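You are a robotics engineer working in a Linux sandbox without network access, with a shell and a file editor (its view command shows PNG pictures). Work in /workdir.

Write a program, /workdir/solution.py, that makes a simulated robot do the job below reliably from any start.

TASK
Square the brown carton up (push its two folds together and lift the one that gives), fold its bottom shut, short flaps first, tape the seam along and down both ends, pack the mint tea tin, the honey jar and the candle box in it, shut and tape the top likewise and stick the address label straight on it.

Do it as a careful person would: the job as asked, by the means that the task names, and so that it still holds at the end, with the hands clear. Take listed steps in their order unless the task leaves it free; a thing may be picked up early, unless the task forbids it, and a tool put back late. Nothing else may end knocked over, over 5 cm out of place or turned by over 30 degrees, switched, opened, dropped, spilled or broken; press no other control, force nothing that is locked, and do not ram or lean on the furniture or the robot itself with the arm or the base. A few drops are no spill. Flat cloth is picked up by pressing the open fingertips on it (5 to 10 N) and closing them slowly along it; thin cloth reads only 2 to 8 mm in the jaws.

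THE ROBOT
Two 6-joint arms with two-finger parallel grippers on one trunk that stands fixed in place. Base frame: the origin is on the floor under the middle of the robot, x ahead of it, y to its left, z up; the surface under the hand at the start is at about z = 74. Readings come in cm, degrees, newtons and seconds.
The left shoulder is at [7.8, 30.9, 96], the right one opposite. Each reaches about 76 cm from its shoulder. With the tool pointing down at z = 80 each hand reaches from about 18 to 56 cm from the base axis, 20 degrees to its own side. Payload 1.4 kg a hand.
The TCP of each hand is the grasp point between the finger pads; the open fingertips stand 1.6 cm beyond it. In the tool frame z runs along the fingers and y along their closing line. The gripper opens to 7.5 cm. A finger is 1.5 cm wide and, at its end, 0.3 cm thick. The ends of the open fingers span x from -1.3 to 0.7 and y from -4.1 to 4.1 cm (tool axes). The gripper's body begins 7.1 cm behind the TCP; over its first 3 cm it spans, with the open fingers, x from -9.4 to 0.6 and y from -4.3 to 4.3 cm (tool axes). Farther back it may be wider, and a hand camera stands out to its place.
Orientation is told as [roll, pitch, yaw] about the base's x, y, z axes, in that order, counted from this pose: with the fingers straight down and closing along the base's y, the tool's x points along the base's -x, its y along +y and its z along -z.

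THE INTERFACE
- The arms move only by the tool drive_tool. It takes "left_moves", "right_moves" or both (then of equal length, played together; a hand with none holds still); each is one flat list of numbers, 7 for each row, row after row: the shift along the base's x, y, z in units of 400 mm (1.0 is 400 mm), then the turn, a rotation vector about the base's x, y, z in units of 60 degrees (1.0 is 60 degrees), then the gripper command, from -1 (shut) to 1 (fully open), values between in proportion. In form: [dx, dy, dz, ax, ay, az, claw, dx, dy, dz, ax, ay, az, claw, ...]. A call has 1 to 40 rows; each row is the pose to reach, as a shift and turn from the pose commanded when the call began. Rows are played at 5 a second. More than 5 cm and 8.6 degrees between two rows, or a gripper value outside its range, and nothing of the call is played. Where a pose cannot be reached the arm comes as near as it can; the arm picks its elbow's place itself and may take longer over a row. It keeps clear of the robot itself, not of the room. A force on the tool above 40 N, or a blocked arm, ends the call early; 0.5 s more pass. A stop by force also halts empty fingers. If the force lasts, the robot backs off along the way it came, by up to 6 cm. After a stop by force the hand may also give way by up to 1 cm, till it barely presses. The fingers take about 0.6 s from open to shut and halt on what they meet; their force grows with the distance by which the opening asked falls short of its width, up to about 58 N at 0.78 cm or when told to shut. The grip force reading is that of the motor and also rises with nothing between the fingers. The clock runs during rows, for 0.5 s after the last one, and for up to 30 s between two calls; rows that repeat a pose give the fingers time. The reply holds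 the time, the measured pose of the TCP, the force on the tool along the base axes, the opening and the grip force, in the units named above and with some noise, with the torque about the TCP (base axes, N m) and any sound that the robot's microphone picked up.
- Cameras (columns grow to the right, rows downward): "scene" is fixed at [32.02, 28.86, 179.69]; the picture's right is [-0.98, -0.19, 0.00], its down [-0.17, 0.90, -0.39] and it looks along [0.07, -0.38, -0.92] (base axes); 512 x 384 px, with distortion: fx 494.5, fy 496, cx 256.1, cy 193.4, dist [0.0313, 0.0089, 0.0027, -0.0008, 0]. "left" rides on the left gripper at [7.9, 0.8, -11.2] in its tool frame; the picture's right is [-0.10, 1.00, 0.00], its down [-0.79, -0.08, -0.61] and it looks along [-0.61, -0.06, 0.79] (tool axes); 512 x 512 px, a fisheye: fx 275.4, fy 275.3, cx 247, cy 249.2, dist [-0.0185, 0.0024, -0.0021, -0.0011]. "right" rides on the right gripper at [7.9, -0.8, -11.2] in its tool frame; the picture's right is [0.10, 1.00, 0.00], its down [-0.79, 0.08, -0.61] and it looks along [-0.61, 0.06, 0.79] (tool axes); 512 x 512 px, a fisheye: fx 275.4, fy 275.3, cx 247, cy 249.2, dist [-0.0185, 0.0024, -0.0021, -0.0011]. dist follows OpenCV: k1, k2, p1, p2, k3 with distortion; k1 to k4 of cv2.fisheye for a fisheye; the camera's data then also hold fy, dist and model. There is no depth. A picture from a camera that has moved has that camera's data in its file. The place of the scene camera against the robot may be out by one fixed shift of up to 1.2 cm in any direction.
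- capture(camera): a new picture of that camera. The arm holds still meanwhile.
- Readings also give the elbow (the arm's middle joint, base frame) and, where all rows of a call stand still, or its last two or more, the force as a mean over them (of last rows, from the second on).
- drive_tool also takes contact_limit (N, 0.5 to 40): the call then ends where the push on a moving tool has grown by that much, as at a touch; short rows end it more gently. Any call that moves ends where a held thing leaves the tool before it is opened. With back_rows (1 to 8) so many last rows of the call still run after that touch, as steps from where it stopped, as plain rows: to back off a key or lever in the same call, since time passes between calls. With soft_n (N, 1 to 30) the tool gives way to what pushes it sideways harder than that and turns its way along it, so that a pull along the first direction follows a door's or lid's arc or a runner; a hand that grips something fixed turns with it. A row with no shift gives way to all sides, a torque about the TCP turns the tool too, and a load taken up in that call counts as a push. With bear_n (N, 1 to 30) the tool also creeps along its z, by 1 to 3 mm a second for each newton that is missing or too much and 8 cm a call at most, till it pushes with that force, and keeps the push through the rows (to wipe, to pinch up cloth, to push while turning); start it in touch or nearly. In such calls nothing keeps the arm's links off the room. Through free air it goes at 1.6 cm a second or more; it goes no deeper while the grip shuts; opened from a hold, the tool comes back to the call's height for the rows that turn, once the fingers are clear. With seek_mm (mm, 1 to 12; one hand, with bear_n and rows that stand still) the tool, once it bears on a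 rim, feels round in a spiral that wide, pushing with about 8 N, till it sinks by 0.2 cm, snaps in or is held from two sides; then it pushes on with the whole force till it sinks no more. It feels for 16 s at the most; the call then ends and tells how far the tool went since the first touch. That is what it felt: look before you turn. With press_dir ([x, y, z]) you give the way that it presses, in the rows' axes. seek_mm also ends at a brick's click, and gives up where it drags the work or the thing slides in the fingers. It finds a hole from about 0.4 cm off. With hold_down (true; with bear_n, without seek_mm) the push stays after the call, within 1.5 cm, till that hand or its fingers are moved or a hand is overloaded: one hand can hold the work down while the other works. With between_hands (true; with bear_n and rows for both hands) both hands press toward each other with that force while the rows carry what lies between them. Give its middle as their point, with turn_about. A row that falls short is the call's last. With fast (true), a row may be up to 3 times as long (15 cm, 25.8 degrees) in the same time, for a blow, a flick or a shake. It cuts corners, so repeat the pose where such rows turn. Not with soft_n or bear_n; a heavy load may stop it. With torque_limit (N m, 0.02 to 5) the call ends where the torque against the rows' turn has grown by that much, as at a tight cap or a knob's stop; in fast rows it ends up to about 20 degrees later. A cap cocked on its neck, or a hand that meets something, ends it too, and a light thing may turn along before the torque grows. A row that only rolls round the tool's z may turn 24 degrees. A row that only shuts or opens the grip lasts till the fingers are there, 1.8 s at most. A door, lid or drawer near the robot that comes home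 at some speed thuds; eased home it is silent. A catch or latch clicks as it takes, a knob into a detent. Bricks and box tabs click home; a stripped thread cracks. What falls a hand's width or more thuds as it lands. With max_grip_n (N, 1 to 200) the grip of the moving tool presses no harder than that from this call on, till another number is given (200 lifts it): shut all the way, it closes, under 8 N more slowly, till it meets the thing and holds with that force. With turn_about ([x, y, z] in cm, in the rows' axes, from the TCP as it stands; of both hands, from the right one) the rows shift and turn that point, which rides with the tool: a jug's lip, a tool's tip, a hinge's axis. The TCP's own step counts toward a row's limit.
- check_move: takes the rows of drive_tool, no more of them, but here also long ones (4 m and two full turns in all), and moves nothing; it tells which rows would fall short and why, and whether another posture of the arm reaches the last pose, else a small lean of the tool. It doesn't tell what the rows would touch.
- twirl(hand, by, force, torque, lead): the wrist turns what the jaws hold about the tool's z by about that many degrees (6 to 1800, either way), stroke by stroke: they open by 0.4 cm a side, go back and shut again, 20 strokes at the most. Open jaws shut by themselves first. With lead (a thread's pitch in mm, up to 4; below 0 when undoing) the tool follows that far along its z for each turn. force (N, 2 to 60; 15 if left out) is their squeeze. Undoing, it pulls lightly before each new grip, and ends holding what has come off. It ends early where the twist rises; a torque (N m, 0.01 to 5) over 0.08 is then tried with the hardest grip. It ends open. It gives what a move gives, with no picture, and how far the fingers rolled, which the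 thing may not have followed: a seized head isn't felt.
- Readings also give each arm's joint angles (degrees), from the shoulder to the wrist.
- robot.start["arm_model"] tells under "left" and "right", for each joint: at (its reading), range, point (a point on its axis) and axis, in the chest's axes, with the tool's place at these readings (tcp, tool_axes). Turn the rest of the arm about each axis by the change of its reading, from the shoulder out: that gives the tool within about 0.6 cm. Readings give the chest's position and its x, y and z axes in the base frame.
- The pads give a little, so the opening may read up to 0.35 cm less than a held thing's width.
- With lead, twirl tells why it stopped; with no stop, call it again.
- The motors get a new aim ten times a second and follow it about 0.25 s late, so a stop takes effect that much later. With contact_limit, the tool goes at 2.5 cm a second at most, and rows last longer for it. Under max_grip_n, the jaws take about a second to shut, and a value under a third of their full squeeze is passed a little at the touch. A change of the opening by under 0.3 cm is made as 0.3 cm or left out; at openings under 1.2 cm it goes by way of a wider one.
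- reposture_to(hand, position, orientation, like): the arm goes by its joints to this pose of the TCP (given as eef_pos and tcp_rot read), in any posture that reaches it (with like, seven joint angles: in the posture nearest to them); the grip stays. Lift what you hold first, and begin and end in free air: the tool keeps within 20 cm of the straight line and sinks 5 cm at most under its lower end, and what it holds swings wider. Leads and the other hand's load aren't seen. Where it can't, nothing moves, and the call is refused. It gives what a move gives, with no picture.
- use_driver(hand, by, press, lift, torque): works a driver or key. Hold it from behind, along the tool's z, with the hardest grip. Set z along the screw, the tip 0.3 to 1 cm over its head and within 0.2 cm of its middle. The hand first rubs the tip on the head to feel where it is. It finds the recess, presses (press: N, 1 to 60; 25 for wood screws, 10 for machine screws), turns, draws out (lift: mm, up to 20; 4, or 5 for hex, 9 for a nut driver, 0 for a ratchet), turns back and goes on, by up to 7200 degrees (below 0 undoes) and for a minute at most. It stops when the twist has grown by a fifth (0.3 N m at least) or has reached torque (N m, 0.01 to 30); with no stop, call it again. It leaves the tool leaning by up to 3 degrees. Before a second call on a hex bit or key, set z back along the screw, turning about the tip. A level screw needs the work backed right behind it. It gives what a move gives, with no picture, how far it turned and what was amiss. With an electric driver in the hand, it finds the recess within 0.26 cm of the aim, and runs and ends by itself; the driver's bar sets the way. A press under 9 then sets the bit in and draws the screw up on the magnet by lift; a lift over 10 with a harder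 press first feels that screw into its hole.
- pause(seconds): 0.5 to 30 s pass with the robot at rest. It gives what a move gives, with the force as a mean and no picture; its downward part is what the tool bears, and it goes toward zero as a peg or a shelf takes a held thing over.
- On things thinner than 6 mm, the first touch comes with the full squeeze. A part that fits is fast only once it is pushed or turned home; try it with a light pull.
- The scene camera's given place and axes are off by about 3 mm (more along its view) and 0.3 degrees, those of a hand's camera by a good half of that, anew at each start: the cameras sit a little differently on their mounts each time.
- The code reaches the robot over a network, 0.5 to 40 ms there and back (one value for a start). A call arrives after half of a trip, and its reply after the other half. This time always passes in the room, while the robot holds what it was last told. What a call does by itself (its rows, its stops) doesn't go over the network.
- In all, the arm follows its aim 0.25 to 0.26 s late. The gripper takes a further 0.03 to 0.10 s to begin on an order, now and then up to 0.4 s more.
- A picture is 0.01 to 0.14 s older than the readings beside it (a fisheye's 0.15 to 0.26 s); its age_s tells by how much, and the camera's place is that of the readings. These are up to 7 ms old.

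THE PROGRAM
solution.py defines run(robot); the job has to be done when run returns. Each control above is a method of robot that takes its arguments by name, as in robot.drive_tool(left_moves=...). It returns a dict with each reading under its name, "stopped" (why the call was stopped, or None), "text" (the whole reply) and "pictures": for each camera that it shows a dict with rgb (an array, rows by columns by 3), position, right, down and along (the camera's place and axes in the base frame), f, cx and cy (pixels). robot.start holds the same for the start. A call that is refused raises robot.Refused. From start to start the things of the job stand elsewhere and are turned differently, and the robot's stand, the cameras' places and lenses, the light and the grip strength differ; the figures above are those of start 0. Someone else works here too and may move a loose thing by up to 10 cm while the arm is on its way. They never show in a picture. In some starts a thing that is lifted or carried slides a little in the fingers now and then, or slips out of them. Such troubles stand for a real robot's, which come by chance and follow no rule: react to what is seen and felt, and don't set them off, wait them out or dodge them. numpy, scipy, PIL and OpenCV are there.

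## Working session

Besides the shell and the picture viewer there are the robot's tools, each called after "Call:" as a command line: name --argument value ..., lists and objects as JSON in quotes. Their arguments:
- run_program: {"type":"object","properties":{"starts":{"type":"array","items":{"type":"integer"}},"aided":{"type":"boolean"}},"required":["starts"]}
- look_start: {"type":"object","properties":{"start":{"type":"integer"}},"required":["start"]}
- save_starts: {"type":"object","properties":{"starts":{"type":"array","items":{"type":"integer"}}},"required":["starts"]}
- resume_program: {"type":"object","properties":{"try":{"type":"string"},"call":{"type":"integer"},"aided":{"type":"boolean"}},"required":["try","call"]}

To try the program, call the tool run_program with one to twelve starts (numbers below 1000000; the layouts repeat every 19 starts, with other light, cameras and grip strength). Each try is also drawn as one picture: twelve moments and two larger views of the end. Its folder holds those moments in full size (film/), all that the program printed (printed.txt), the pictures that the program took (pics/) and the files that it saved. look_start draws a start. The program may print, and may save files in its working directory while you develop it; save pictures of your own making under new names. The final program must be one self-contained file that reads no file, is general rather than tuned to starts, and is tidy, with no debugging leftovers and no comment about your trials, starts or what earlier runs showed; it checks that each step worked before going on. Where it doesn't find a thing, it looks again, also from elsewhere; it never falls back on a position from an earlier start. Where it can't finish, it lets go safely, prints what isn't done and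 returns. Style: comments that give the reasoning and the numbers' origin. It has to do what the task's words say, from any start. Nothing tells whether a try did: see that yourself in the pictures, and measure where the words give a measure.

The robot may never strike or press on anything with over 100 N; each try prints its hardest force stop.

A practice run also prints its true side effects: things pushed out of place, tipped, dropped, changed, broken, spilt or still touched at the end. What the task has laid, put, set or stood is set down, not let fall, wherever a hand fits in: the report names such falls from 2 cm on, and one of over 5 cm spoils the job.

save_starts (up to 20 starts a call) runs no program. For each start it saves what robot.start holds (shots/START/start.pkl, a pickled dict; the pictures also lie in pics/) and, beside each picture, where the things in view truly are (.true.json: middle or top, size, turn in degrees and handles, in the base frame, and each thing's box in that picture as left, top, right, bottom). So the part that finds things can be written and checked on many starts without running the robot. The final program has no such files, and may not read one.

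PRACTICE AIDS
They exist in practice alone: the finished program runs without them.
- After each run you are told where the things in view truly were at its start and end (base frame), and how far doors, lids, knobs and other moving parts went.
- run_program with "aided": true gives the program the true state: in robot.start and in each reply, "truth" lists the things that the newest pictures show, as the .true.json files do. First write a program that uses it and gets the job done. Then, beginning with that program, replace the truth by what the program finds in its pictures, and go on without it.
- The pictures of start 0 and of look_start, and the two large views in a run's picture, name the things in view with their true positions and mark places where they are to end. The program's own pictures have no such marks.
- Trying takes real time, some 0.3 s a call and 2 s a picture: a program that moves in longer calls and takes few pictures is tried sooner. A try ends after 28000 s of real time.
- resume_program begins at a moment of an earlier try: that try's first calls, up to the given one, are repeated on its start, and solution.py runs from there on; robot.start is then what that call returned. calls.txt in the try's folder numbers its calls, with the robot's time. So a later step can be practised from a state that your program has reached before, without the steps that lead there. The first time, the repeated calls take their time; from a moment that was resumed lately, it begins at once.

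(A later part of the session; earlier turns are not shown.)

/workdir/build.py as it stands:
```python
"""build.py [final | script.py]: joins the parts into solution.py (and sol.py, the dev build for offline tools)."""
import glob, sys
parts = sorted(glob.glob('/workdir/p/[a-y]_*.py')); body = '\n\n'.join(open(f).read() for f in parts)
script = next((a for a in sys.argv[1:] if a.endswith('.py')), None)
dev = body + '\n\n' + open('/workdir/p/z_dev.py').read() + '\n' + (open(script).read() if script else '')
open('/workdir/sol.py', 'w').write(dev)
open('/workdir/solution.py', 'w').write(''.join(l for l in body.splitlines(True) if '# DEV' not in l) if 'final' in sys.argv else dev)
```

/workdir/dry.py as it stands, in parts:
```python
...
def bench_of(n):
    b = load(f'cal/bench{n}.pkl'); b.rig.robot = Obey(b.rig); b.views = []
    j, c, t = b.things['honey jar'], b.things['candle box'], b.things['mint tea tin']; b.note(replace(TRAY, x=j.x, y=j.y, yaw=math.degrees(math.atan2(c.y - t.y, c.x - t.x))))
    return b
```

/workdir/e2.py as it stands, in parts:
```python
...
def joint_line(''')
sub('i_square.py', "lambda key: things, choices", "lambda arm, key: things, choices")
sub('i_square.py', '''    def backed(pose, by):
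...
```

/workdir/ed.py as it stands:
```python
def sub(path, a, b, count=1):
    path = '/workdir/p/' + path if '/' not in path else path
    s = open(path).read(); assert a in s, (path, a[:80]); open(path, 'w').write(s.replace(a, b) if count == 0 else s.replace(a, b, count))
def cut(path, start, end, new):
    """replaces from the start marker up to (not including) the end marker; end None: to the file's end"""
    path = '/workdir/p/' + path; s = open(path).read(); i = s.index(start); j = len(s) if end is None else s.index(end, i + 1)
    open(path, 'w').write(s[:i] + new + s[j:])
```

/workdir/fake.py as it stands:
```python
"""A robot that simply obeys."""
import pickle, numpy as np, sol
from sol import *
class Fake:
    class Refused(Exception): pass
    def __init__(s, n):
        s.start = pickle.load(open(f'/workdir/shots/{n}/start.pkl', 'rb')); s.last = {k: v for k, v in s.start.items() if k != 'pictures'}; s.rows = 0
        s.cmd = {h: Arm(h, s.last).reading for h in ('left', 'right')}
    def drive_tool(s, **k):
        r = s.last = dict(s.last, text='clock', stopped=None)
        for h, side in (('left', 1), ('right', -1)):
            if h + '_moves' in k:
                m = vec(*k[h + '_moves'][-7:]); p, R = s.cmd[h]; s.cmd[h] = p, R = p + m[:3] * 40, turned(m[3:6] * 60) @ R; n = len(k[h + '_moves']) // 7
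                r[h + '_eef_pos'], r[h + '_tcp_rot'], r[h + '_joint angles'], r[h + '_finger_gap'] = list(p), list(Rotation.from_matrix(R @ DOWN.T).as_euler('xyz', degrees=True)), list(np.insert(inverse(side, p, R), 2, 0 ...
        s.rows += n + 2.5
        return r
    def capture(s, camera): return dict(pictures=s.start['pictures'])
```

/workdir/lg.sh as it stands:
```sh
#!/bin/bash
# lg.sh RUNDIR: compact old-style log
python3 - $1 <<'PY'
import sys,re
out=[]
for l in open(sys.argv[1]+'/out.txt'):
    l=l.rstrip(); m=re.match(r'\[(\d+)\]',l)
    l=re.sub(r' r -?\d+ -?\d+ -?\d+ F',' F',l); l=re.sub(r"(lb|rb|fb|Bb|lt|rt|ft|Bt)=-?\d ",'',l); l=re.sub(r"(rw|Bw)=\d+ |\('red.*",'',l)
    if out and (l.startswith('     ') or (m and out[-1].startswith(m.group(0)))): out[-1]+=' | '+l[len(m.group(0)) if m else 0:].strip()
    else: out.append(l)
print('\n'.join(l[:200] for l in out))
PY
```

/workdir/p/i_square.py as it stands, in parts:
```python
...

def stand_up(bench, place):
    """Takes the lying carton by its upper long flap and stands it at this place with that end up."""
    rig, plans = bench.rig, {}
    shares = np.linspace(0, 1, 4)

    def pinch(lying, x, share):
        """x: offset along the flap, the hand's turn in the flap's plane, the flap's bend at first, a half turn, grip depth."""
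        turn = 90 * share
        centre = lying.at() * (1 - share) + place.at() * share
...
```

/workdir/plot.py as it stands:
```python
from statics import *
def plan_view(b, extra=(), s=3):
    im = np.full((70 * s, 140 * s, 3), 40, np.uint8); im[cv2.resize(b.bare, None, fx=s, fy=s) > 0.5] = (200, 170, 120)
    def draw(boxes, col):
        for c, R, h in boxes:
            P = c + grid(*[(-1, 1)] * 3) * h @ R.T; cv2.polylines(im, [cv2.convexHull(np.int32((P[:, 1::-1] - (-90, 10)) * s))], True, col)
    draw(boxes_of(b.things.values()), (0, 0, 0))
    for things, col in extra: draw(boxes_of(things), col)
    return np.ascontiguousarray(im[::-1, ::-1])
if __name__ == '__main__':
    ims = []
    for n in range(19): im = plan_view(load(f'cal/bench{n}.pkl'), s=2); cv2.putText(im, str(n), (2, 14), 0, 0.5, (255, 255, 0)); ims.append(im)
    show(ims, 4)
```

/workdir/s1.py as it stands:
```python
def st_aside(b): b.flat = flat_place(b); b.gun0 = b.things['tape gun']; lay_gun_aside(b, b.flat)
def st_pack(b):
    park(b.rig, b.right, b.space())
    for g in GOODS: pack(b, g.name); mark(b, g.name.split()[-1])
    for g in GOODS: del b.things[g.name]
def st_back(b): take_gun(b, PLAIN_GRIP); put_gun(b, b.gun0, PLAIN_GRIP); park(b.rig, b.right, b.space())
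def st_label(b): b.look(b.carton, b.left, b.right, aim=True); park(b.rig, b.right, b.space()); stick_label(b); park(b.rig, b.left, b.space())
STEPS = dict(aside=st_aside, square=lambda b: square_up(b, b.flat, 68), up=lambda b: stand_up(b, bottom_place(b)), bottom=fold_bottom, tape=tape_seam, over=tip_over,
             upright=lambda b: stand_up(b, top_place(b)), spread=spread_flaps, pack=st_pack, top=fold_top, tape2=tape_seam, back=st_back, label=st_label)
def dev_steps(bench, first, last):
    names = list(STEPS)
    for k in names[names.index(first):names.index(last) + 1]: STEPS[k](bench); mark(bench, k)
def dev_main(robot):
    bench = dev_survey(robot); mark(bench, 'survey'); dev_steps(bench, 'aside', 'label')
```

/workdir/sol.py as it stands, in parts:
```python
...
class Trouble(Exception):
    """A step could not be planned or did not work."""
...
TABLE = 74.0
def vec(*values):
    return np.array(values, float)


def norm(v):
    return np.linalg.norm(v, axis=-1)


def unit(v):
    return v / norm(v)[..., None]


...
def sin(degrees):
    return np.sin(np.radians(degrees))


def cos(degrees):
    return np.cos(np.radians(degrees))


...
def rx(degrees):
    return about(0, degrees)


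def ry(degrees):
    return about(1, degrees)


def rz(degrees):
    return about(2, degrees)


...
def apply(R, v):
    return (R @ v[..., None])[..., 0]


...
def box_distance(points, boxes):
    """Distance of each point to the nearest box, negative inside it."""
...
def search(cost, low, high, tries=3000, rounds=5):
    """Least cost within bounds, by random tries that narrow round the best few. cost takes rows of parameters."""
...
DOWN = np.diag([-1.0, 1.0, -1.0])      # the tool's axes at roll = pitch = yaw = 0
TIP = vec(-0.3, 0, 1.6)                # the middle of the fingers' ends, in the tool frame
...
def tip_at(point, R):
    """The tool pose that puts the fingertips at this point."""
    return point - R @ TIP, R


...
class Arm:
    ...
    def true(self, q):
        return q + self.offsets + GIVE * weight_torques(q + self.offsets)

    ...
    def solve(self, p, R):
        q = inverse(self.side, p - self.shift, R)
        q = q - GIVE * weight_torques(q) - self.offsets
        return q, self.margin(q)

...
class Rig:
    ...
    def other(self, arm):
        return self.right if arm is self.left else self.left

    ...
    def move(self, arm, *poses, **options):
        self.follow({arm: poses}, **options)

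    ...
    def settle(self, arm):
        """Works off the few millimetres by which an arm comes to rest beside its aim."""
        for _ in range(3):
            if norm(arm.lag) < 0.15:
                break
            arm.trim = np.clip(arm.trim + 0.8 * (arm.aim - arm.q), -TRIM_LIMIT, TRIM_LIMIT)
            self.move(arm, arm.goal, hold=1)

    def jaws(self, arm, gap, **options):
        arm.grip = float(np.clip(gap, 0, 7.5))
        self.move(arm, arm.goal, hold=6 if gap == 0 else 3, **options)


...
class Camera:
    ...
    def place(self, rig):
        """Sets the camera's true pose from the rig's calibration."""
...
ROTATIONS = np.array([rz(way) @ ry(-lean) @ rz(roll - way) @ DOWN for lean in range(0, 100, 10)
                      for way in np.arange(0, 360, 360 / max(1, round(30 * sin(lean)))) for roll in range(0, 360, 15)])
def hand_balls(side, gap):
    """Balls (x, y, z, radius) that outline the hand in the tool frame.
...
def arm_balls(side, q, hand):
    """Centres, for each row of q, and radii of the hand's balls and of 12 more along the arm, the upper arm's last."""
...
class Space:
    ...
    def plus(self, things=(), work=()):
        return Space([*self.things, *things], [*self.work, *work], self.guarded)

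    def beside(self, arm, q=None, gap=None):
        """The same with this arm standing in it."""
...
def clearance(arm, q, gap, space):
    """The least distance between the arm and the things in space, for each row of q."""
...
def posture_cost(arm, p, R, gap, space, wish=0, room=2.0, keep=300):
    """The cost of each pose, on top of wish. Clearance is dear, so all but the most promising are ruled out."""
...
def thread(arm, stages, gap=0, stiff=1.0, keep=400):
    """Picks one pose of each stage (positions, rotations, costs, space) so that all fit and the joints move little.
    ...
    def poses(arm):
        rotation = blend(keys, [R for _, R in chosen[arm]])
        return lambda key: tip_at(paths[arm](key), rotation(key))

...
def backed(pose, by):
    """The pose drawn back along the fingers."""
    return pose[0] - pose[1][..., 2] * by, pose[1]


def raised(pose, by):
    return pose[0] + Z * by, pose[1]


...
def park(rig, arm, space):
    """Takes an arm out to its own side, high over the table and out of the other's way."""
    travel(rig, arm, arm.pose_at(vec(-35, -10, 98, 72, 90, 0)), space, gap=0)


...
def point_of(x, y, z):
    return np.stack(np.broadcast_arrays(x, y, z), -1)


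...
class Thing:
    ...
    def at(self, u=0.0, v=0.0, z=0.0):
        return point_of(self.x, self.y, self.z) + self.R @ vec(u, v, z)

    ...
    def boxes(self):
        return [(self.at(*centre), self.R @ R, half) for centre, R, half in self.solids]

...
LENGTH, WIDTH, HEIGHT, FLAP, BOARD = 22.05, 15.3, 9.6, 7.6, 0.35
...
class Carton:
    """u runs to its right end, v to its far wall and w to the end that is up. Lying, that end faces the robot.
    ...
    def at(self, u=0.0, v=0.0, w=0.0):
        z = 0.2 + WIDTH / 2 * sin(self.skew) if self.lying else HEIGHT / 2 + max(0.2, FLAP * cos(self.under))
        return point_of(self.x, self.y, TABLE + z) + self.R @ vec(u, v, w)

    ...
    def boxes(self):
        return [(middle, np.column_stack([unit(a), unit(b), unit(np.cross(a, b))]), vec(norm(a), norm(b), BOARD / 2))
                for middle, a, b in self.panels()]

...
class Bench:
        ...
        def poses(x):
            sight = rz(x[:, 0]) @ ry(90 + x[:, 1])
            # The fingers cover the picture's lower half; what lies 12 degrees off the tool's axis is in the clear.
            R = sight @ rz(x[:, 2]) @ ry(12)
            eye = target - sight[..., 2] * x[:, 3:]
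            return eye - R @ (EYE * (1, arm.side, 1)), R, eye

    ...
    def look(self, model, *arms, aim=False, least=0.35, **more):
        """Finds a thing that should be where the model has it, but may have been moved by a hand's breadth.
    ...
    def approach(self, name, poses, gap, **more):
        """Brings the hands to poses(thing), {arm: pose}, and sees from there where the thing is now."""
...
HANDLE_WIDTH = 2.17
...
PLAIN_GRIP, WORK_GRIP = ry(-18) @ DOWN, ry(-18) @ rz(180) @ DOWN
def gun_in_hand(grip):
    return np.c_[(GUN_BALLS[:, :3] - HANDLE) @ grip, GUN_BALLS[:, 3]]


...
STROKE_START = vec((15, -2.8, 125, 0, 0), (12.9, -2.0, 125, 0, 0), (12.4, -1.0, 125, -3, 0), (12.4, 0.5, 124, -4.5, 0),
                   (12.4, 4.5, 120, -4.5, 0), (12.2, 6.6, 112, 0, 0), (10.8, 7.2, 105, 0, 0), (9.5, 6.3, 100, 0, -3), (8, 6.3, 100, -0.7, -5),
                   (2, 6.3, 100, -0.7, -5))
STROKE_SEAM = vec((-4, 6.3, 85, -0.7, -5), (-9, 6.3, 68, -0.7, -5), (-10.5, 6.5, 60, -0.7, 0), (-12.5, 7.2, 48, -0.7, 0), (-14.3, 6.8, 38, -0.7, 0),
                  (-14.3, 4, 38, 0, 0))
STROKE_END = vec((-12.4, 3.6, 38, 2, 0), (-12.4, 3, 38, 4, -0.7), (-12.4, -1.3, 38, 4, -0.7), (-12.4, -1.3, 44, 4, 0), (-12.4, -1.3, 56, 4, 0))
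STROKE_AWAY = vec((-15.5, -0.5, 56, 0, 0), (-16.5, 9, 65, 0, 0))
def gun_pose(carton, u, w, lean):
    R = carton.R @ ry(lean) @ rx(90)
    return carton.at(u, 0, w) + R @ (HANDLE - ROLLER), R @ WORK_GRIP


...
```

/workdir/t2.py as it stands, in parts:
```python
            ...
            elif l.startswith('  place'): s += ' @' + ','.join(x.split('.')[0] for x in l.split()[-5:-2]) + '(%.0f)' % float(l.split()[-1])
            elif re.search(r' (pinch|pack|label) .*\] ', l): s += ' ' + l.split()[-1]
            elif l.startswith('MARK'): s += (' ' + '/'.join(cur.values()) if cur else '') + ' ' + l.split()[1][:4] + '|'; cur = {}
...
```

View /workdir/runs/065_start18/film.png

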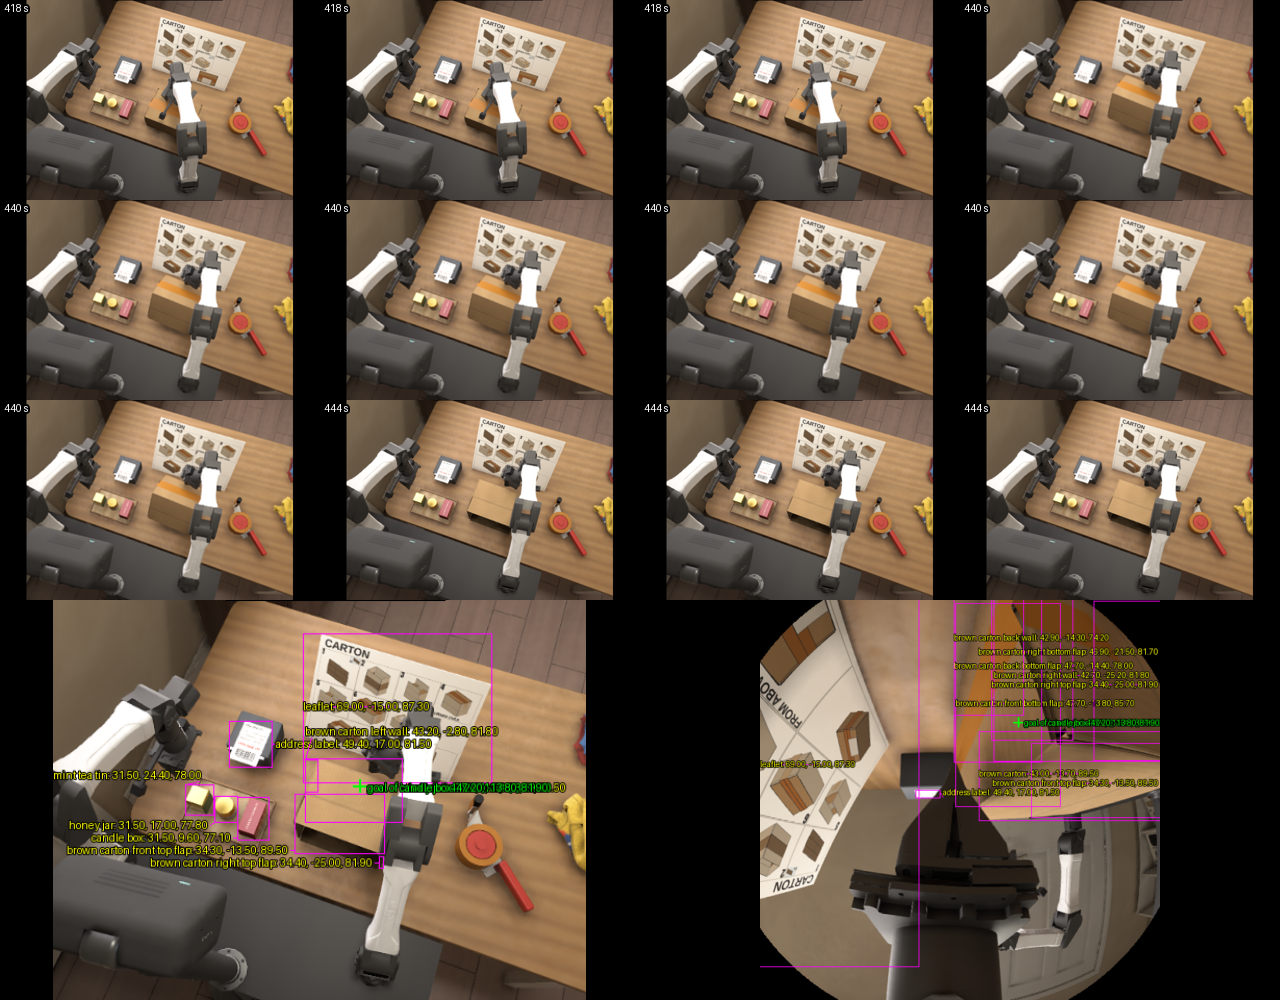

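```bash
cd /workdir; python3 - <<'E'
from ed import *
cut('i_square.py', 'def stand_up', None, '''def best_hand(bench, cost, low, high, what):
    """The arm and the parameters with the least cost(arm, rows of parameters)."""
    plans = {arm: search(lambda x: cost(arm, x), low, high, 800, 3) for arm in bench.rig.arms}
    arm = min(plans, key=lambda arm: plans[arm][1])
    cost(arm, plans[arm][0][None]); print('  hand', what, arm.name, plans[arm][0], '%.0f' % plans[arm][1])  # DEV
    if plans[arm][1] > 100:
        raise Trouble(f'neither hand can {what}')
    return arm, plans[arm][0]


def stand_up(bench, place):
    """Takes the lying carton by its upper long flap and stands it at this place with that end up."""
    rig, plan = bench.rig, []

    def pinch(lying, x, share):
        """x: offset along the flap, the hand's turn in the flap's plane, a half turn, grip depth, the flap's bend at first and last.

        The bends spare the wrist its extremes: the flap is lifted at first, and leans in at last.
        """
        turn = 90 * share
        centre = lying.at() * (1 - share) + place.at() * share
        centre[2] = TABLE + (lying.at()[2] - TABLE) * cos(turn) + (place.at()[2] - TABLE) * sin(turn)
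        R = rz(lying.yaw * (1 - share) + place.yaw * share) @ rx(90 - turn)
        flap = R @ rx(x[..., 5] * share - x[..., 4] * (1 - share))
        return (centre + R @ vec(0, WIDTH / 2, HEIGHT / 2) + apply(flap, point_of(x[..., 0], 0, FLAP - x[..., 3])),
                flap @ ry(x[..., 1]) @ rz(180 * (x[..., 2] > 0)) @ DOWN)

    def hover(lying):
        def cost(arm, x):
            space = bench.space('carton').beside(rig.other(arm))
            total = norm(x[:, [0, 1, 4, 5]] / (3, 20, 12, 6)) ** 2 + 2 * (3.5 - x[:, 3])
            stages = [(0, 0, 0, lying), (0, 0, 3, lying), (1, 0, 0, place), (1, 0, 2.5, place)]
            for share, up, back, work in stages + [(share, 4, 0, None) for share in (0.25, 0.5, 0.75, 1)]:
                p, R = backed(pinch(lying, x, share), back and back + x[:, 3:4])
                total = posture_cost(arm, p + up * Z, R, 4, space.plus(work=work.boxes() if work else ()), total, 1.5, keep=100)
            return total

        plan[:] = arm, x = best_hand(bench, cost, (-5, -40, -1, 2, 8, 0), (5, 40, 1, 3.5, 35, 15), 'stand the carton up')
        return {arm: backed(pinch(lying, x, 0), 3 + x[3])}

    for arm in rig.arms:
        park(rig, arm, bench.space())
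    lying = bench.approach('carton', hover, gap=4.5)
    arm, x = plan
    rig.move(arm, backed(pinch(lying, x, 0), 2.5 + x[3]), pinch(lying, x, 0))
    rig.jaws(arm, 0, max_grip_n=25)
    if arm.gap < 0.15:
        raise Trouble("the fingers missed the carton's flap")
    carry = [pinch(lying, x, share) for share in np.linspace(0, 1, 10)]
    rig.move(arm, *[(p + Z * min(4, 2 + i), R) for i, (p, R) in enumerate(carry)], step=1.5)
    rig.settle(arm)
    rig.move(arm, carry[-1], step=0.6, hold=2)
    rig.jaws(arm, 3)
    rig.move(arm, backed(carry[-1], 2.5 + x[3]), step=1.5)
    return bench.look(replace(place, skew=lying.skew), *rig.arms, aim=True, skew=6)


def tip_over(bench):
    """Tips the carton off its open flaps and onto its far wall, by pressing on its taped bottom near that edge.

    At about 30 degrees the flaps slip back on the table, so it lies down almost in place.
    """
    rig, plan = bench.rig, []

    def press(carton, x, angle):
        """x: offset along the edge, the hand's lean along the edge and across it, and a half turn.

        The fingers' flat side faces the way it falls, and guides it down.
        """
        lever = rx(-angle) @ vec(0, -1.3, HEIGHT + FLAP + 0.1)
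        point = carton.at(0, WIDTH / 2 + 0.2, -HEIGHT / 2 - FLAP) + (lever + x[..., :1] * X) @ carton.R.T
        R = carton.R @ rx(x[..., 2] * angle / 35) @ ry(x[..., 1]) @ rz(180 * (x[..., 3] > 0)) @ DOWN
        return *tip_at(point, R), carton.R @ unit(lever) * (angle / 12 - 5)

    def hover(carton):
        def cost(arm, x):
            space = bench.space('carton').beside(rig.other(arm))
            total = norm(x[:, :3] / (2, 30, 5)) ** 2
            for angle, up in ((0, 0), (0, 3), (18, 0), (35, 0), (35, 5)):
                pose = raised(press(carton, x, angle), up)
                total = posture_cost(arm, *pose, 0, space.plus(work=() if angle else carton.boxes()), total, 1.5, keep=100)
            return total

        plan[:] = arm, x = best_hand(bench, cost, (-5, -45, -10, -1), (5, 45, 25, 1), 'tip the carton over')
        return {arm: raised(press(carton, x, 0), 3)}

    for arm in rig.arms:
        park(rig, arm, bench.space())
    carton = bench.approach('carton', hover, gap=0)
    arm, x = plan
    rig.move(arm, raised(press(carton, x, 0), 2))
    rig.settle(arm)
    rig.move(arm, press(carton, x, 0)[:2], *[press(carton, x, angle) for angle in range(36)], hold=10)
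    rig.move(arm, raised(press(carton, x, 35), 5), step=0.6)
    x, y, _ = carton.at(0, 8, 0)
    return bench.look(Carton(x, y, carton.yaw, under=90, lying=True), *rig.arms, aim=True, skew=6)
''')
sub('/workdir/t2.py', "(pinch|pack|label)", "(hand|pack|label)")
E
python3 build.py s1.py; (timeout 550 python3 t2.py 0 1 2 3 8 9 > a.txt 2>&1 &  timeout 550 python3 t2.py 4 5 6 7 10 11 > b.txt 2>&1; wait); cat a.txt b.txt
```

```text
0 30s  @40,-30,-89(2) @42,-64,19(2) asid| 9/13 squa| @35,-17,-73(1) 21 up| 14/11 bott| 263 tape| 2 over| @40,-18,-72(23) 13 upri| 0/1 spre| 2 tin| 15 jar| 58 box| pack| 6/3 top| 194 tape| back| 4 2002 1 labe|
1 30s  @38,-28,-91(1) @41,-65,17(5) asid| 56/19 squa| @33,-16,-67(0) 22 up| 6/6 bott| 81 tape| 1 over| @38,-19,-79(24) 15 upri| 0/1 spre| 2 tin| 13 jar| 46 box| pack| 13/4 top| 324 tape| back| 8 2007 1 labe|
2 29s  @39,-25,-91(2) @44,-60,31(4) asid| 10/28 squa| @33,-16,-68(0) 24 up| 3/3 bott| 139 tape| 2 over| @39,-15,-76(21) 17 upri| 0/1 spre| 3 tin| 10 jar| 35 box| pack| 18/4 top| !! the left arm cannot reach [38. -9. 92.] ['tape_seam', 'travel']
3 32s  @40,-25,-95(1) @35,-58,8(4) asid| 8/17 squa| @33,-16,-68(0) 9 up| 14/21 bott| 139 tape| 2 over| @39,-18,-72(22) 15 upri| 0/1 spre| 6 tin| 14 jar| 28 box| pack| 5/4 top| !! no free way for the left arm ['tape_seam', 'park', 'travel', 'find_path']
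8 28s  @38,-29,-90(1) @44,-64,20(12) asid| 26/21 squa| @33,-16,-68(0) 46 up| 2/2 bott| 112 tape| 2 over| @38,-20,-80(25) 20 upri| 0/1 spre| 4 tin| 17 jar| 42 box| pack| 35/3 top| !! the left arm cannot reach [ 38. -13.  92.] ['tape_seam', 'travel']
9 31s  @37,-25,-92(0) @34,-63,8(0) asid| 13/32 squa| @32,-17,-67(0) 32 up| 9/14 bott| 95 tape| 1 over| @38,-16,-80(22) 18 upri| 0/1 spre| 2 tin| 5 jar| 27 box| pack| 23/6 top| 517 tape| back| 8 389 1 labe|
4 20s  @38,-32,-87(3) @37,-66,32(6) asid| 11/17 squa| @34,-19,-73(1) 22 up| 4/2 bott| 200 tape| 1 over| @40,-20,-73(25) 20 upri| 0/2 spre| 3 tin| 23 jar| 85 !! the left hand cannot set the candle box into the carton ['st_pack', 'pack', 'approach', 'hover', 'plan_packing']
5 30s  @43,-20,-78(0) @37,-53,17(3) asid| 7/14 squa| @34,-17,-70(0) 21 up| 3/3 bott| 180 tape| 3 over| @39,-14,-73(20) 10 upri| 0/1 spre| 2 tin| 7 jar| 28 box| pack| 11/3 top| !! the left arm cannot reach [38. -8. 92.] ['tape_seam', 'travel']
6 30s  @42,-32,-89(3) @37,-65,19(6) asid| 9/19 squa| @35,-17,-68(1) 15 up| 6/8 bott| 146 tape| 2 over| @37,-20,-78(46) 14 upri| 0/1 spre| 3 tin| 16 jar| 32 box| pack| 12/4 top| 245 tape| back| 0 22 1 labe|
7 31s  @36,-32,-86(4) @42,-66,23(11) asid| 13/24 squa| @32,-18,-74(2) 24 up| 6/9 bott| 237 tape| 1 over| @38,-18,-76(76) 18 upri| 0/1 spre| 2 tin| 13 jar| 44 box| pack| 54/4 top| 335 tape| back| 12 2019 1 labe|
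10 30s  @43,-28,-89(0) @33,-62,45(6) asid| 9/15 squa| @34,-17,-72(1) 17 up| 3/3 bott| 212 tape| 1 over| @40,-18,-76(23) 20 upri| 0/1 spre| 3 tin| 15 jar| 45 box| pack| 17/3 top| 340 tape| back| 0 3 1 labe|
11 32s  @39,-19,-90(0) @35,-58,34(0) asid| 12/13 squa| @33,-16,-67(0) 22 up| 11/14 bott| 102 tape| 1 over| @39,-14,-78(21) 10 upri| 0/1 spre| 1 tin| 5 jar| 31 box| pack| 19/5 top| 547 tape| back| 5 65 1 labe|
```

```bash
cd /workdir; cat > t4.py <<'E'
from dry import *
b = bench_of(1); left, right = b.left, b.right
def why(arm, pose, gap, space):
    q, m = arm.solve(*pose); hand = np.vstack([hand_balls(arm.side, gap), arm.held]); c, r = arm_balls(arm.side, arm.true(q[None]), hand); c += arm.shift
    D = np.array([box_distance(c, [bx])[0] - r for bx in space.things]); i, j = np.unravel_index(D.argmin(), D.shape)
    return f'q {q.round()} m {m:.0f} c {clearance(arm, q, gap, space)[0]:.1f} box {i} {space.things[i][0]} ball {j}/{len(hand)} {c[0, j]} d {D.min():.1f}'
right.held = gun_in_hand(WORK_GRIP)
for carton in (Carton(33, -16, -67, near=90, far=90), Carton(38, -19, -79, under=90, near=90, far=90)):
    for k in ('tape gun', 'carton', 'mint tea tin', 'honey jar', 'candle box'): b.things.pop(k, None)
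    top = HEIGHT / 2 + BOARD
    for u, w, lean, _, _ in [STROKE_START[0], STROKE_START[4], STROKE_START[-1], *STROKE_SEAM[[0, 1, 4]], *STROKE_END[[2, 4]], STROKE_AWAY[-1]]:
        gp = gun_pose(carton, u, w, lean)
        print(u, w, lean, 'tcp', (gp[0] - carton.at()) @ carton.R, why(right, gp, 2.17, b.space()))
        space = b.space().plus(work=carton.boxes()).beside(right, right.solve(*gp)[0], HANDLE_WIDTH)
        for uu, vv in ((-2, 5.3), (4, 5.3), (-8, 5.3), (-2, -5.3), (4, -5.3)):
            pt = carton.at(uu, vv, top); poses, cost = thread(left, [(pt - ROTATIONS @ TIP, ROTATIONS, 0, space)])
            print('    ', uu, vv, '%.0f' % cost, np.round(poses[0][1][:, 2] @ carton.R, 2).tolist(), end='')
        print()
E
python3 t4.py
```

```text
15.0 -2.8 125.0 tcp [28.8  0.4 11.3] q [-42.  11. 119.   1.  18.  -8.] m 15 c 8.4 box 3 [60.  0. 69.] ball 136/138 [ 40.2 -29.2  83.6] d 8.4
     -2 5.3 0 [0.2, 0.46, -0.87]     4 5.3 0 [0.75, -0.15, -0.64]     -8 5.3 1 [0.05, 0.64, -0.77]     -2 -5.3 0 [0.29, 0.18, -0.94]     4 -5.3 0 [0.37, 0.34, -0.87]
12.4 4.5 120.0 tcp [24.9  0.4 19.8] q [-38.  -5. 116.  13.  23.  -6.] m 19 c 14.4 box 0 [ 0.  0. 84.] ball 147/138 [  8.4 -30.4 106.8] d 14.4
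     -2 5.3 0 [0.2, 0.46, -0.87]     4 5.3 0 [0.75, -0.15, -0.64]     -8 5.3 1 [0.05, 0.64, -0.77]     -2 -5.3 0 [0.29, 0.18, -0.94]     4 -5.3 0 [0.37, 0.34, -0.87]
2.0 6.3 100.0 tcp [ 8.5  0.4 24.9] q [ -4. -40. 128.  17.  59.  -0.] m 45 c 12.0 box 0 [ 0.  0. 84.] ball 147/138 [  2.8 -29.3 104.4] d 12.0
     -2 5.3 0 [0.44, -0.24, -0.87]     4 5.3 0 [0.63, -0.6, -0.5]     -8 5.3 3 [0.07, 0.16, -0.98]     -2 -5.3 0 [0.13, 0.31, -0.94]     4 -5.3 0 [0.63, 0.11, -0.77]
-4.0 6.3 85.0 tcp [-2.5  0.4 26. ] q [ 45. -41. 126.  19. 110.   2.] m 46 c 11.9 box 0 [ 0.  0. 84.] ball 147/138 [  4.  -33.1 104.3] d 11.9
     -2 5.3 0 [0.56, -0.52, -0.64]     4 5.3 0 [0.63, -0.6, -0.5]     -8 5.3 7 [0.4, -0.65, -0.64]     -2 -5.3 3 [0.52, 0.69, -0.5]     4 -5.3 8 [0.72, 0.26, -0.64]
-9.0 6.3 68.0 tcp [-13.3   0.4  25.6] q [ 75. -20. 116.  20. 144.   2.] m 31 c 9.9 box 2 [ -3.   0. 146.] ball 140/138 [ 10.9 -16.2 124.8] d 9.9
     -2 5.3 0 [0.56, -0.52, -0.64]     4 5.3 0 [0.63, -0.6, -0.5]     -8 5.3 7 [0.4, -0.65, -0.64]     -2 -5.3 42 [0.83, 0.45, -0.34]     4 -5.3 34 [0.84, 0.51, -0.17]
-14.3 6.8 38.0 tcp [-27.7   0.4  21.3] q [ 91.  20.  86.  36. 165.   3.] m 9 c 3.5 box 1 [ -4.6   0.  115. ] ball 140/138 [  6.6   2.8 120.9] d 3.5
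     -2 5.3 60 [0.83, -0.24, -0.5]     4 5.3 98 [0.59, -0.79, -0.17]     -8 5.3 75 [0.59, -0.79, -0.17]     -2 -5.3 89 [0.5, -0.04, -0.87]     4 -5.3 187 [0.87, -0.03, -0.5]
-12.4 -1.3 38.0 tcp [-25.8   0.4  13.2] q [ 90.  19. 106.  13. 165.  -1.] m 10 c 4.1 box 1 [ -4.6   0.  115. ] ball 140/138 [  7.2   1.3 113.8] d 4.1
     -2 5.3 2 [0.57, -0.3, -0.77]     4 5.3 0 [0.83, -0.24, -0.5]     -8 5.3 27 [0.62, -0.71, -0.34]     -2 -5.3 1 [0.5, -0.04, -0.87]     4 -5.3 0 [0.72, 0.26, -0.64]
-12.4 -1.3 56.0 tcp [-20.7   0.4  16.7] q [ 85.   0. 119.   8. 156.   4.] m 19 c 6.4 box 1 [ -4.6   0.  115. ] ball 139/138 [  9.5  -3.2 115.7] d 6.4
     -2 5.3 2 [0.68, -0.35, -0.64]     4 5.3 4 [0.76, -0.55, -0.34]     -8 5.3 7 [0.4, -0.65, -0.64]     -2 -5.3 43 [0.34, -0.03, -0.94]     4 -5.3 74 [0.5, -0.04, -0.87]
-16.5 9.0 65.0 tcp [-21.8   0.4  28. ] q [ 85.  -1.  93.  34. 153.  11.] m 22 c 6.0 box 2 [ -3.   0. 146.] ball 141/138 [  8.9 -11.6 128. ] d 6.0
     -2 5.3 27 [0.62, -0.71, -0.34]     4 5.3 42 [0.62, -0.71, -0.34]     -8 5.3 8 [0.46, -0.73, -0.5]     -2 -5.3 94 [0.91, 0.25, -0.34]     4 -5.3 211 [0.42, -0.89, -0.17]
15.0 -2.8 125.0 tcp [28.8  0.4 11.3] q [-48.  20. 130. -29.  23.   2.] m 20 c 1.0 box 3 [60.  0. 69.] ball 136/138 [ 42.3 -33.4  76.2] d 1.0
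     -2 5.3 0 [0.5, 0.06, -0.87]     4 5.3 0 [0.64, 0.04, -0.77]     -8 5.3 3 [0.1, 0.49, -0.87]     -2 -5.3 0 [0.52, 0.57, -0.64]     4 -5.3 0 [0.73, 0.22, -0.64]
12.4 4.5 120.0 tcp [24.9  0.4 19.8] q [-43.  -0. 131. -15.  28.   3.] m 25 c 8.3 box 3 [60.  0. 69.] ball 136/138 [ 41.8 -30.9  83.5] d 8.3
     -2 5.3 0 [0.5, 0.06, -0.87]     4 5.3 0 [0.64, 0.04, -0.77]     -8 5.3 3 [0.1, 0.49, -0.87]     -2 -5.3 0 [0.52, 0.57, -0.64]     4 -5.3 0 [0.73, 0.22, -0.64]
2.0 6.3 100.0 tcp [ 8.5  0.4 24.9] q [ -6. -36. 144.  -5.  69.   4.] m 29 c 10.1 box 3 [60.  0. 69.] ball 136/138 [ 39.9 -20.7  85.3] d 10.1
     -2 5.3 0 [0.29, 0.41, -0.87]     4 5.3 1 [0.64, 0.04, -0.77]     -8 5.3 3 [0.1, 0.49, -0.87]     -2 -5.3 0 [0.52, 0.57, -0.64]     4 -5.3 0 [0.43, 0.26, -0.87]
-4.0 6.3 85.0 tcp [-2.5  0.4 26. ] q [ 35. -34. 140.  -2. 112.   2.] m 33 c 10.1 box 3 [60.  0. 69.] ball 136/138 [ 38.7 -14.8  85.3] d 10.1
     -2 5.3 5 [0.62, -0.17, -0.77]     4 5.3 8 [0.77, 0.01, -0.64]     -8 5.3 54 [0.07, 0.34, -0.94]     -2 -5.3 2 [0.52, 0.57, -0.64]     4 -5.3 8 [0.77, 0.01, -0.64]
-9.0 6.3 68.0 tcp [-13.3   0.4  25.6] q [ 61. -12. 127.  -2. 142.   0.] m 33 c 10.1 box 3 [60.  0. 69.] ball 136/138 [37.8 -9.9 85.3] d 10.1
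     -2 5.3 8 [0.74, -0.46, -0.5]     4 5.3 25 [0.86, -0.48, -0.17]     -8 5.3 96 [0.75, -0.56, -0.34]     -2 -5.3 29 [0.69, 0.53, -0.5]     4 -5.3 47 [0.93, 0.32, -0.17]
-14.3 6.8 38.0 tcp [-27.7   0.4  21.3] q [ 76.  28.  93.  12. 164.  -7.] m 11 c 8.0 box 4 [48.1  7.3 77.7] ball 136/138 [36.7 -4.7 85.8] d 8.2
     -2 5.3 137 [0.64, 0.04, -0.77]     4 5.3 321 [0.38, 0.91, -0.17]     -8 5.3 109 [0.43, 0.26, -0.87]     -2 -5.3 130 [0.64, 0.04, -0.77]     4 -5.3 175 [0.19, 0.97, -0.17]
-12.4 -1.3 38.0 tcp [-25.8   0.4  13.2] q [ 75.  32. 108. -10. 163. -10.] m 12 c 1.6 box 3 [60.  0. 69.] ball 136/138 [37.1 -6.5 77.7] d 2.5
     -2 5.3 2 [0.5, 0.06, -0.87]     4 5.3 0 [0.77, 0.01, -0.64]     -8 5.3 44 [0.25, 0.23, -0.94]     -2 -5.3 4 [0.38, -0.33, -0.87]     4 -5.3 6 [0.66, -0.39, -0.64]
-12.4 -1.3 56.0 tcp [-20.7   0.4  16.7] q [ 70.  14. 123. -14. 153.  -1.] m 21 c 2.5 box 3 [60.  0. 69.] ball 136/138 [37.1 -6.5 77.7] d 2.5
     -2 5.3 49 [0.82, -0.27, -0.5]     4 5.3 53 [0.6, 0.24, -0.77]     -8 5.3 66 [0.34, 0.04, -0.94]     -2 -5.3 38 [0.34, 0.04, -0.94]     4 -5.3 33 [0.64, 0.04, -0.77]
-16.5 9.0 65.0 tcp [-21.8   0.4  28. ] q [ 70.   4. 105.  13. 151.   7.] m 24 c 8.4 box 4 [48.1  7.3 77.7] ball 136/138 [36.3 -2.5 88. ] d 8.4
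     -2 5.3 151 [0.87, -0.48, -0.0]     4 5.3 152 [0.86, -0.48, -0.17]     -8 5.3 96 [0.75, -0.56, -0.34]     -2 -5.3 161 [-0.04, 0.86, -0.5]     4 -5.3 87 [0.19, 0.97, -0.17]
```

```bash
cd /workdir; for r in 063 064 072 073 074 075; do echo == $r; ./lg.sh runs/${r}_start18 | cut -c1-150 | grep -v "^{" | tail -${N:-14}; done; ls src
```

```text
== 063
(np.float64(17.33558182470185), np.float64(12.731163004280745), np.float64(1.6722806157998835), array([[ 20.,   0., -10., 180.], | [ 30.,   0., -10., 
[187] via0 r 29.3 -14.1 96.9 e -0.2 0.1 -0.0 F 2 3 1
[188]  r 29.3 -14.1 91.9 e -0.2 -0.1 -0.0 F 0 -0 2 | fb=90 lb=99 Bb=90 rb=95 th=88 [26.9, -13.7, 86.4] -93.0 90
MARK fork call 188
[189]  r 32.0 -14.3 93.5 e 0.0 0.3 0.1 F -3 -3 -2 | fb=90 Bb=90 lb=99 rb=95 th=88 [29.4, -13.2, 86.4] -96.0 90
[190]  r 34.9 -14.4 94.7 e 0.1 0.2 0.1 F -4 -3 -2 | fb=90 Bb=90 lb=99 rb=95 th=88 [30.3, -13.2, 86.4] -96.0 90
[191]  r 37.6 -14.7 95.4 e 0.0 0.0 0.1 F -5 -4 -3 | Bb=90 fb=90 lb=99 rb=95 th=88 [30.3, -13.2, 86.4] -96.0 90
[192]  r 40.3 -14.9 95.7 e 0.0 -0.0 0.0 F -5 -3 -2 | Bb=90 fb=90 lb=99 rb=95 th=88 [30.3, -13.2, 86.4] -96.0 90
[193]  r 43.0 -15.1 95.8 e 0.1 -0.1 -0.0 F -4 -3 -2 | Bb=90 fb=90 rb=95 lb=99 th=88 [30.3, -13.2, 86.4] -96.0 90
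[194]  r 45.9 -15.5 95.5 e 0.1 -0.1 0.1 F -7 -2 -3 | Bb=90 rb=95 lb=99 fb=90 th=88 [30.3, -13.2, 86.4] -96.0 90
[195]  r 48.7 -15.8 94.9 e 0.3 -0.1 0.1 F -8 -2 -2 | Bb=90 rb=95 lb=99 fb=90 th=88 [30.3, -13.2, 86.4] -96.0 90
[196]  r 51.5 -16.1 93.8 e 0.1 -0.0 -0.1 F -5 -0 -2 | Bb=90 rb=95 lb=99 fb=90 th=88 [30.3, -13.2, 86.4] -96.0 90
[197]  r 54.3 -16.4 92.2 e 0.1 -0.2 -0.3 F -9 -2 -2 | Bb=90 rb=95 lb=99 fb=90 th=88 [30.3, -13.2, 86.4] -96.0 90
[198]  r 56.8 -16.7 90.2 e -0.1 -0.1 -0.3 F -9 -1 -2 | Bb=90 rb=95 lb=99 fb=90 th=88 [30.3, -13.2, 86.4] -96.0 90
== 064
[193]  r 27.0 -14.0 93.0 e 0.4 0.1 -0.6 F 1 -0 -3
   !! stopped in row 2 (right hand): the held thing left the tool; the commanded pose is now the measured one ['stopped in row 2 (right hand): the hel
Traceback (most recent call last):
  File "solution.py", line 6, in run
    try: exp.run(robot) | ~~~~~~~^^^^^^^
  File "/workdir/src/exp.py", line 10, in run
    b.go(h, *up(P, 2), step=0.5); b.angles(); print(a.gap, a.squeeze)
    ~~~~^^^^^^^^^^^^^^^^^^^^^^^^
  File "/workdir/src/bot.py", line 121, in go
    s.play({h: v + v[-1:] * hold}, **kw)
    ~~~~~~^^^^^^^^^^^^^^^^^^^^^^^^^^^^^^
  File "/workdir/src/bot.py", line 101, in play
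    raise Stopped(s.last['stopped'] or 'out of reach')
bot.Stopped: stopped in row 2 (right hand): the held thing left the tool; the commanded pose is now the measured one
== 072
[252]  l 31.4 -12.0 99.4 e 0.1 0.0 -0.1 F 1 -1 -2 | {'name': 'honey jar', 'centre': [33.1, -11.1, 77.9], 'size': [5.0, 5.0, 6.4], 'yaw': 14.0, 'tilt':
  pack candle box [ -3.4 -15.7 -18.3   2.2   1.9  12.4   2.5   0.5   3. ] loss 2.6 c 1.3 m 8
  descent m 8 c 1.0 [12, 7, 8, 9, 12, 16]
[253] via1 l 32.6 9.6 82.9 e -0.7 0.5 -0.5 F -1 -0 2
[254]  l 32.6 9.6 78.9 e 0.0 -0.1 -0.1 F -1 1 3
[255]  l 32.6 9.6 78.9 e -0.0 -0.0 -0.2 F -0 1 3 gap 4.6
[256]  l 32.6 9.6 84.9 e 0.2 -0.1 -0.4 F 1 1 -4 gap 4.6
[257] via1 l 40.4 -12.5 97.6 e 0.0 -0.0 0.0 F -4 6 -4 gap 4.6 | {'name': 'candle box', 'centre': [40.3, -10.8, 95.7], 'size': [9.0, 4.6, 5.0], 'yaw': 
[258]  l 40.2 -13.7 82.6 e 0.0 -0.3 -0.2 F -6 9 -2 gap 4.6 | {'name': 'candle box', 'centre': [40.1, -11.9, 80.7], 'size': [9.0, 4.6, 5.0], 'yaw': -69
[259]  l 40.2 -13.7 79.6 e 0.2 -0.3 0.2 F 0 0 1 gap 4.6 | {'name': 'candle box', 'centre': [40.3, -11.9, 78.1], 'size': [9.0, 4.6, 5.0], 'yaw': -69.0,
[260]  l 40.2 -13.7 79.6 e 0.2 -0.1 -0.3 F -5 8 1 | {'name': 'candle box', 'centre': [40.6, -11.9, 77.2], 'size': [9.0, 4.6, 5.0], 'yaw': -72.0, 'tilt
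[262]  l 40.4 -12.5 97.6 e 0.1 -0.0 -0.2 F 6 -8 2 | {'name': 'candle box', 'centre': [40.5, -11.8, 77.2], 'size': [9.0, 4.6, 5.0], 'yaw': -72.0, 'tilt
[263] via0 l 28.0 25.0 98.0 e -0.1 0.1 -0.1 F 3 -1 1 | rb=90 rt=-29 Bt=-31 lt=-30 th=88 [44.9, -10.2, 79.0] -69.0 90
MARK end call 264
== 073
[271]  l 38.4 -5.6 83.7 e 0.0 0.1 -0.1 F 0 1 6 | r 43.1 -20.4 80.2 e -0.3 -0.3 -0.1 F -1 1 2 | rb=90 lb=90 fb=90 Bb=90 rt=159 lt=106 ft=-32 th=88 [44.
[272]  r 42.3 -19.2 87.9 e 0.4 -0.2 0.1 F -4 1 0 | lb=90 fb=90 rb=90 Bb=90 lt=106 rt=95 ft=-32 Bt=-31 th=88 [44.9, -10.2, 79.0] -69.0 90
[273]  l 38.4 -5.6 83.7 e -0.1 0.2 -0.4 F 0 1 16 | lb=90 fb=90 rb=90 Bb=90 lt=106 rt=95 ft=-32 Bt=-31 th=88 [44.9, -10.2, 79.0] -69.0 90
MARK short call 274
  turn right [ 0.35  0.68 -0.64] [ 0.35  0.68 -0.64] [-0.1  -0.66 -0.75] margin 9 clear 1.5
[275] via1 r 24.9 -17.7 88.4 e -0.9 -0.1 -0.4 F 2 -0 1
[276]  r 25.9 -17.3 89.4 e 0.4 0.1 0.6 F -4 1 -2 | l 38.4 -5.6 83.7 e -0.1 0.3 -0.4 F -1 2 15 | lb=90 fb=90 Bb=90 rb=90 lt=106 Bt=-31 ft=-32 rt=95 th=
[277]  r 27.6 -16.6 90.4 e 1.3 0.3 1.5 F -5 0 -3 | l 38.4 -5.6 83.7 e -0.1 0.2 -0.4 F -0 1 15 | lb=90 fb=90 Bb=90 rb=90 lt=106 Bt=-12 ft=-32 rt=95 th=
[278]  r 29.5 -15.8 90.6 e 1.1 0.2 1.5 F -3 0 3 | l 38.4 -5.6 83.7 e -0.1 0.2 -0.4 F -1 2 15 | lb=90 fb=90 Bb=90 rb=90 lt=106 ft=-32 rt=95 th=88 [44.9
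[279]  r 31.4 -14.9 90.1 e 1.3 0.2 1.6 F -5 -0 2 | l 38.4 -5.6 83.7 e -0.1 0.2 -0.4 F -1 0 16 | lb=90 fb=90 Bb=90 rb=90 lt=106 Bt=20 ft=-32 rt=95 th=8
[280]  r 33.0 -14.2 89.0 e 1.4 0.2 1.5 F -4 -0 6 | l 38.4 -5.6 83.7 e -0.1 0.2 -0.4 F 1 1 15 | lb=90 fb=90 Bb=90 rb=90 lt=106 Bt=38 ft=-32 rt=95 th=88
[281]  r 34.3 -13.7 87.5 e 1.3 0.3 1.3 F -3 -1 6 | l 38.4 -5.6 83.7 e -0.1 0.2 -0.4 F -1 0 16 | lb=90 fb=90 Bb=90 lt=106 Bt=58 ft=-32 rt=95 th=88 [44.
[282]  r 35.0 -13.4 85.6 e 1.1 0.4 0.9 F -1 2 6 | l 38.4 -5.6 83.7 e -0.1 0.2 -0.4 F -1 1 16 | lb=90 fb=90 Bb=90 Bt=79 lt=106 rt=95 ft=-32 th=88 [44.9
MARK end call 283
== 074
[290]  l 47.7 -4.6 89.5 e 0.3 -0.0 -0.0 F -8 3 -1 | trim [-0.5  0.2  0.1] | rb=90 Bb=90 fb=90 Bt=90 rt=95 ft=-32 lt=90 th=88 [44.9, -10.2, 79.0] -69.0
[291]  l 46.5 -5.1 90.4 e 0.3 0.0 -0.3 F 1 1 -1 | trim [-1.   0.5  0.6] | rb=90 Bb=90 fb=90 Bt=90 rt=95 ft=-24 lt=90 th=88 [44.9, -10.2, 79.0] -69.0 9
[292]  l 45.2 -5.6 91.0 e 0.3 0.3 -0.3 F 12 -3 0 | trim [-1.4 -0.1  0.8] | rb=90 Bb=90 fb=90 Bt=90 rt=95 ft=-12 lt=90 th=88 [44.9, -10.1, 79.0] -69.0 
[293]  l 43.8 -6.1 91.1 e -0.2 0.1 -0.1 F 3 1 -2 | trim [-1.  -0.5  1. ] | rb=90 Bb=90 fb=90 Bt=90 rt=95 lt=90 th=88 [44.8, -10.1, 79.0] -69.0 90
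[294]  l 42.3 -6.7 90.9 e -0.5 -0.1 0.1 F 9 -3 0 | trim [-0.1 -0.5  0.8] | rb=90 Bb=90 fb=90 Bt=90 rt=95 ft=24 lt=90 th=88 [44.8, -10.1, 79.0] -69.0 9
[295]  l 40.9 -7.3 90.3 e 0.0 0.1 0.4 F 10 -2 2 | trim [-0.1 -1.   0.2] | rb=90 Bb=90 fb=90 Bt=90 rt=95 ft=32 lt=90 th=88 [44.8, -10.1, 79.0] -69.0 90
[296]  l 39.7 -7.8 89.3 e -0.2 -0.0 0.2 F 7 1 3 | trim [ 0.1 -1.1 -0.3] | rb=90 Bb=90 fb=90 Bt=90 rt=95 ft=48 lt=90 th=88 [44.8, -10.1, 79.0] -69.0 90
[297]  l 38.8 -8.3 88.1 e -0.4 -0.0 -0.4 F -7 7 4 | trim [ 0.7 -0.5  0.6] | rb=90 Bb=90 fb=90 Bt=90 rt=95 ft=67 lt=90 th=88 [44.8, -10.1, 79.0] -69.0 
[298]  l 38.3 -8.6 86.7 e -0.2 0.1 0.0 F -7 6 4 | trim [ 0.9 -0.8  0.6] | rb=90 Bb=90 fb=90 Bt=90 rt=95 lt=90 ft=77 th=88 [44.8, -10.1, 79.0] -69.0 90
[299]  l 38.2 -8.7 85.8 e -0.1 0.1 0.1 F -8 7 5 | trim [ 1.1 -1.   0.3] | rb=90 Bb=90 fb=90 Bt=90 lt=90 rt=95 ft=84 th=88 [44.8, -10.1, 79.0] -69.0 90
[300]  l 38.2 -8.7 85.8 e -0.1 0.1 0.0 F -5 4 6 | trim [ 1.2 -1.2  0.2] | rb=90 Bb=90 fb=90 Bt=90 lt=90 rt=95 ft=85 th=88 [44.8, -10.1, 79.0] -69.0 90
[301]  l 38.2 -8.7 85.8 e -0.1 0.1 0.0 F 0 0 6 | trim [ 1.3 -1.4  0.2] | rb=90 Bb=90 fb=90 Bt=90 lt=90 rt=95 ft=85 th=88 [44.8, -10.1, 79.0] -69.0 90
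[303]  l 41.6 -7.0 90.6 e 0.2 0.0 -0.2 F -9 4 -0 | r 33.8 -18.8 90.3 e -0.1 0.1 -0.0 F 3 1 0 | rb=90 Bt=53 ft=50 lt=89 rt=95 th=88 [44.8, -10.1, 79.0]
MARK end call 304
== 075
MARK top call 324
[325]  r 28.2 13.5 100.7 e -0.2 0.5 0.0 F 2 -6 -6 gap 2.17 | roller [-15.38   0.05   6.7 ] want (-14.5, 7, 38, -0.7, 0) | lt=90 ft=90 Bt=90 rt=95 th=8
[327]  r 28.2 13.5 97.5 e -0.1 -0.1 -0.2 F -1 0 -2 gap 2.17 | roller [-14.41  -0.2    3.73] want (-14.5, 3.8, 38, 0, 0) | rb=90 lt=90 ft=90 Bt=90 rt=9
[329]  r 28.7 12.1 97.2 e 0.0 -0.4 -0.4 F -2 7 -5 gap 2.17 | roller [-11.81  -0.4    3.82] want (-13, 3.5, 38, 1, 0) | rb=90 lt=90 ft=90 Bt=90 rt=95 t
[330]  r 28.9 11.4 97.2 e -0.0 -0.5 -0.3 F -2 7 -5 gap 2.17 | roller [-11.05  -0.43   3.9 ] want (-12.3, 3.5, 38, 1, 0) | rb=90 lt=90 ft=90 Bt=90 rt=9
[331]  r 29.2 10.8 97.2 e -0.2 -0.3 -0.2 F -3 7 -4 gap 2.17 | roller [-10.8   -0.38   3.84] want (-11.6, 3.5, 38, 1, 0) | rb=90 lt=90 ft=90 Bt=90 rt=9
[332]  r 29.5 10.0 94.2 e -0.3 -0.2 0.4 F -3 2 -0 gap 2.17 | roller [-10.53  -0.38   1.15] want (-10.8, 0.5, 38, 2, 0) | rb=90 lt=90 ft=90 Bt=90 rt=95
MARK wall call 333
[334]  r 30.1 8.5 95.6 e -0.1 -0.4 0.1 F -1 7 -5 gap 2.17 | roller [-9.91 -0.44  1.04] want (-10.8, 0.5, 44, 2, 0) | rb=90 lt=90 ft=90 Bt=90 rt=95 th=
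[335]  r 30.7 6.9 96.7 e -0.1 -0.4 -0.0 F -1 8 -4 gap 2.17 | roller [-9.73 -0.35  0.96] want (-10.8, 0.5, 50, 2, 0) | rb=90 lt=90 ft=90 Bt=90 rt=95 th
[336]  r 31.3 5.2 97.7 e -0.1 -0.2 0.1 F -1 7 -4 gap 2.17
   !! None ['heard: snap'] | roller [-9.93 -0.32  0.99] want (-10.8, 0.5, 56, 2, 0) | rb=90 lt=90 ft=90 Bt=90 rt=95 th=88 [45.5, -11.6, 79.0] -69.0 90
[337]  r 28.8 11.7 98.2 e -0.1 0.1 0.0 F 2 -7 -4 gap 2.17 | roller [-16.23  -0.1    1.99] want (-16, 2, 50, 0, 0)
MARK end call 339
__pycache__
base0.py
bot.py
cam.py
dev.py
exp.py
geo.py
kin.py
kin_old.py
```

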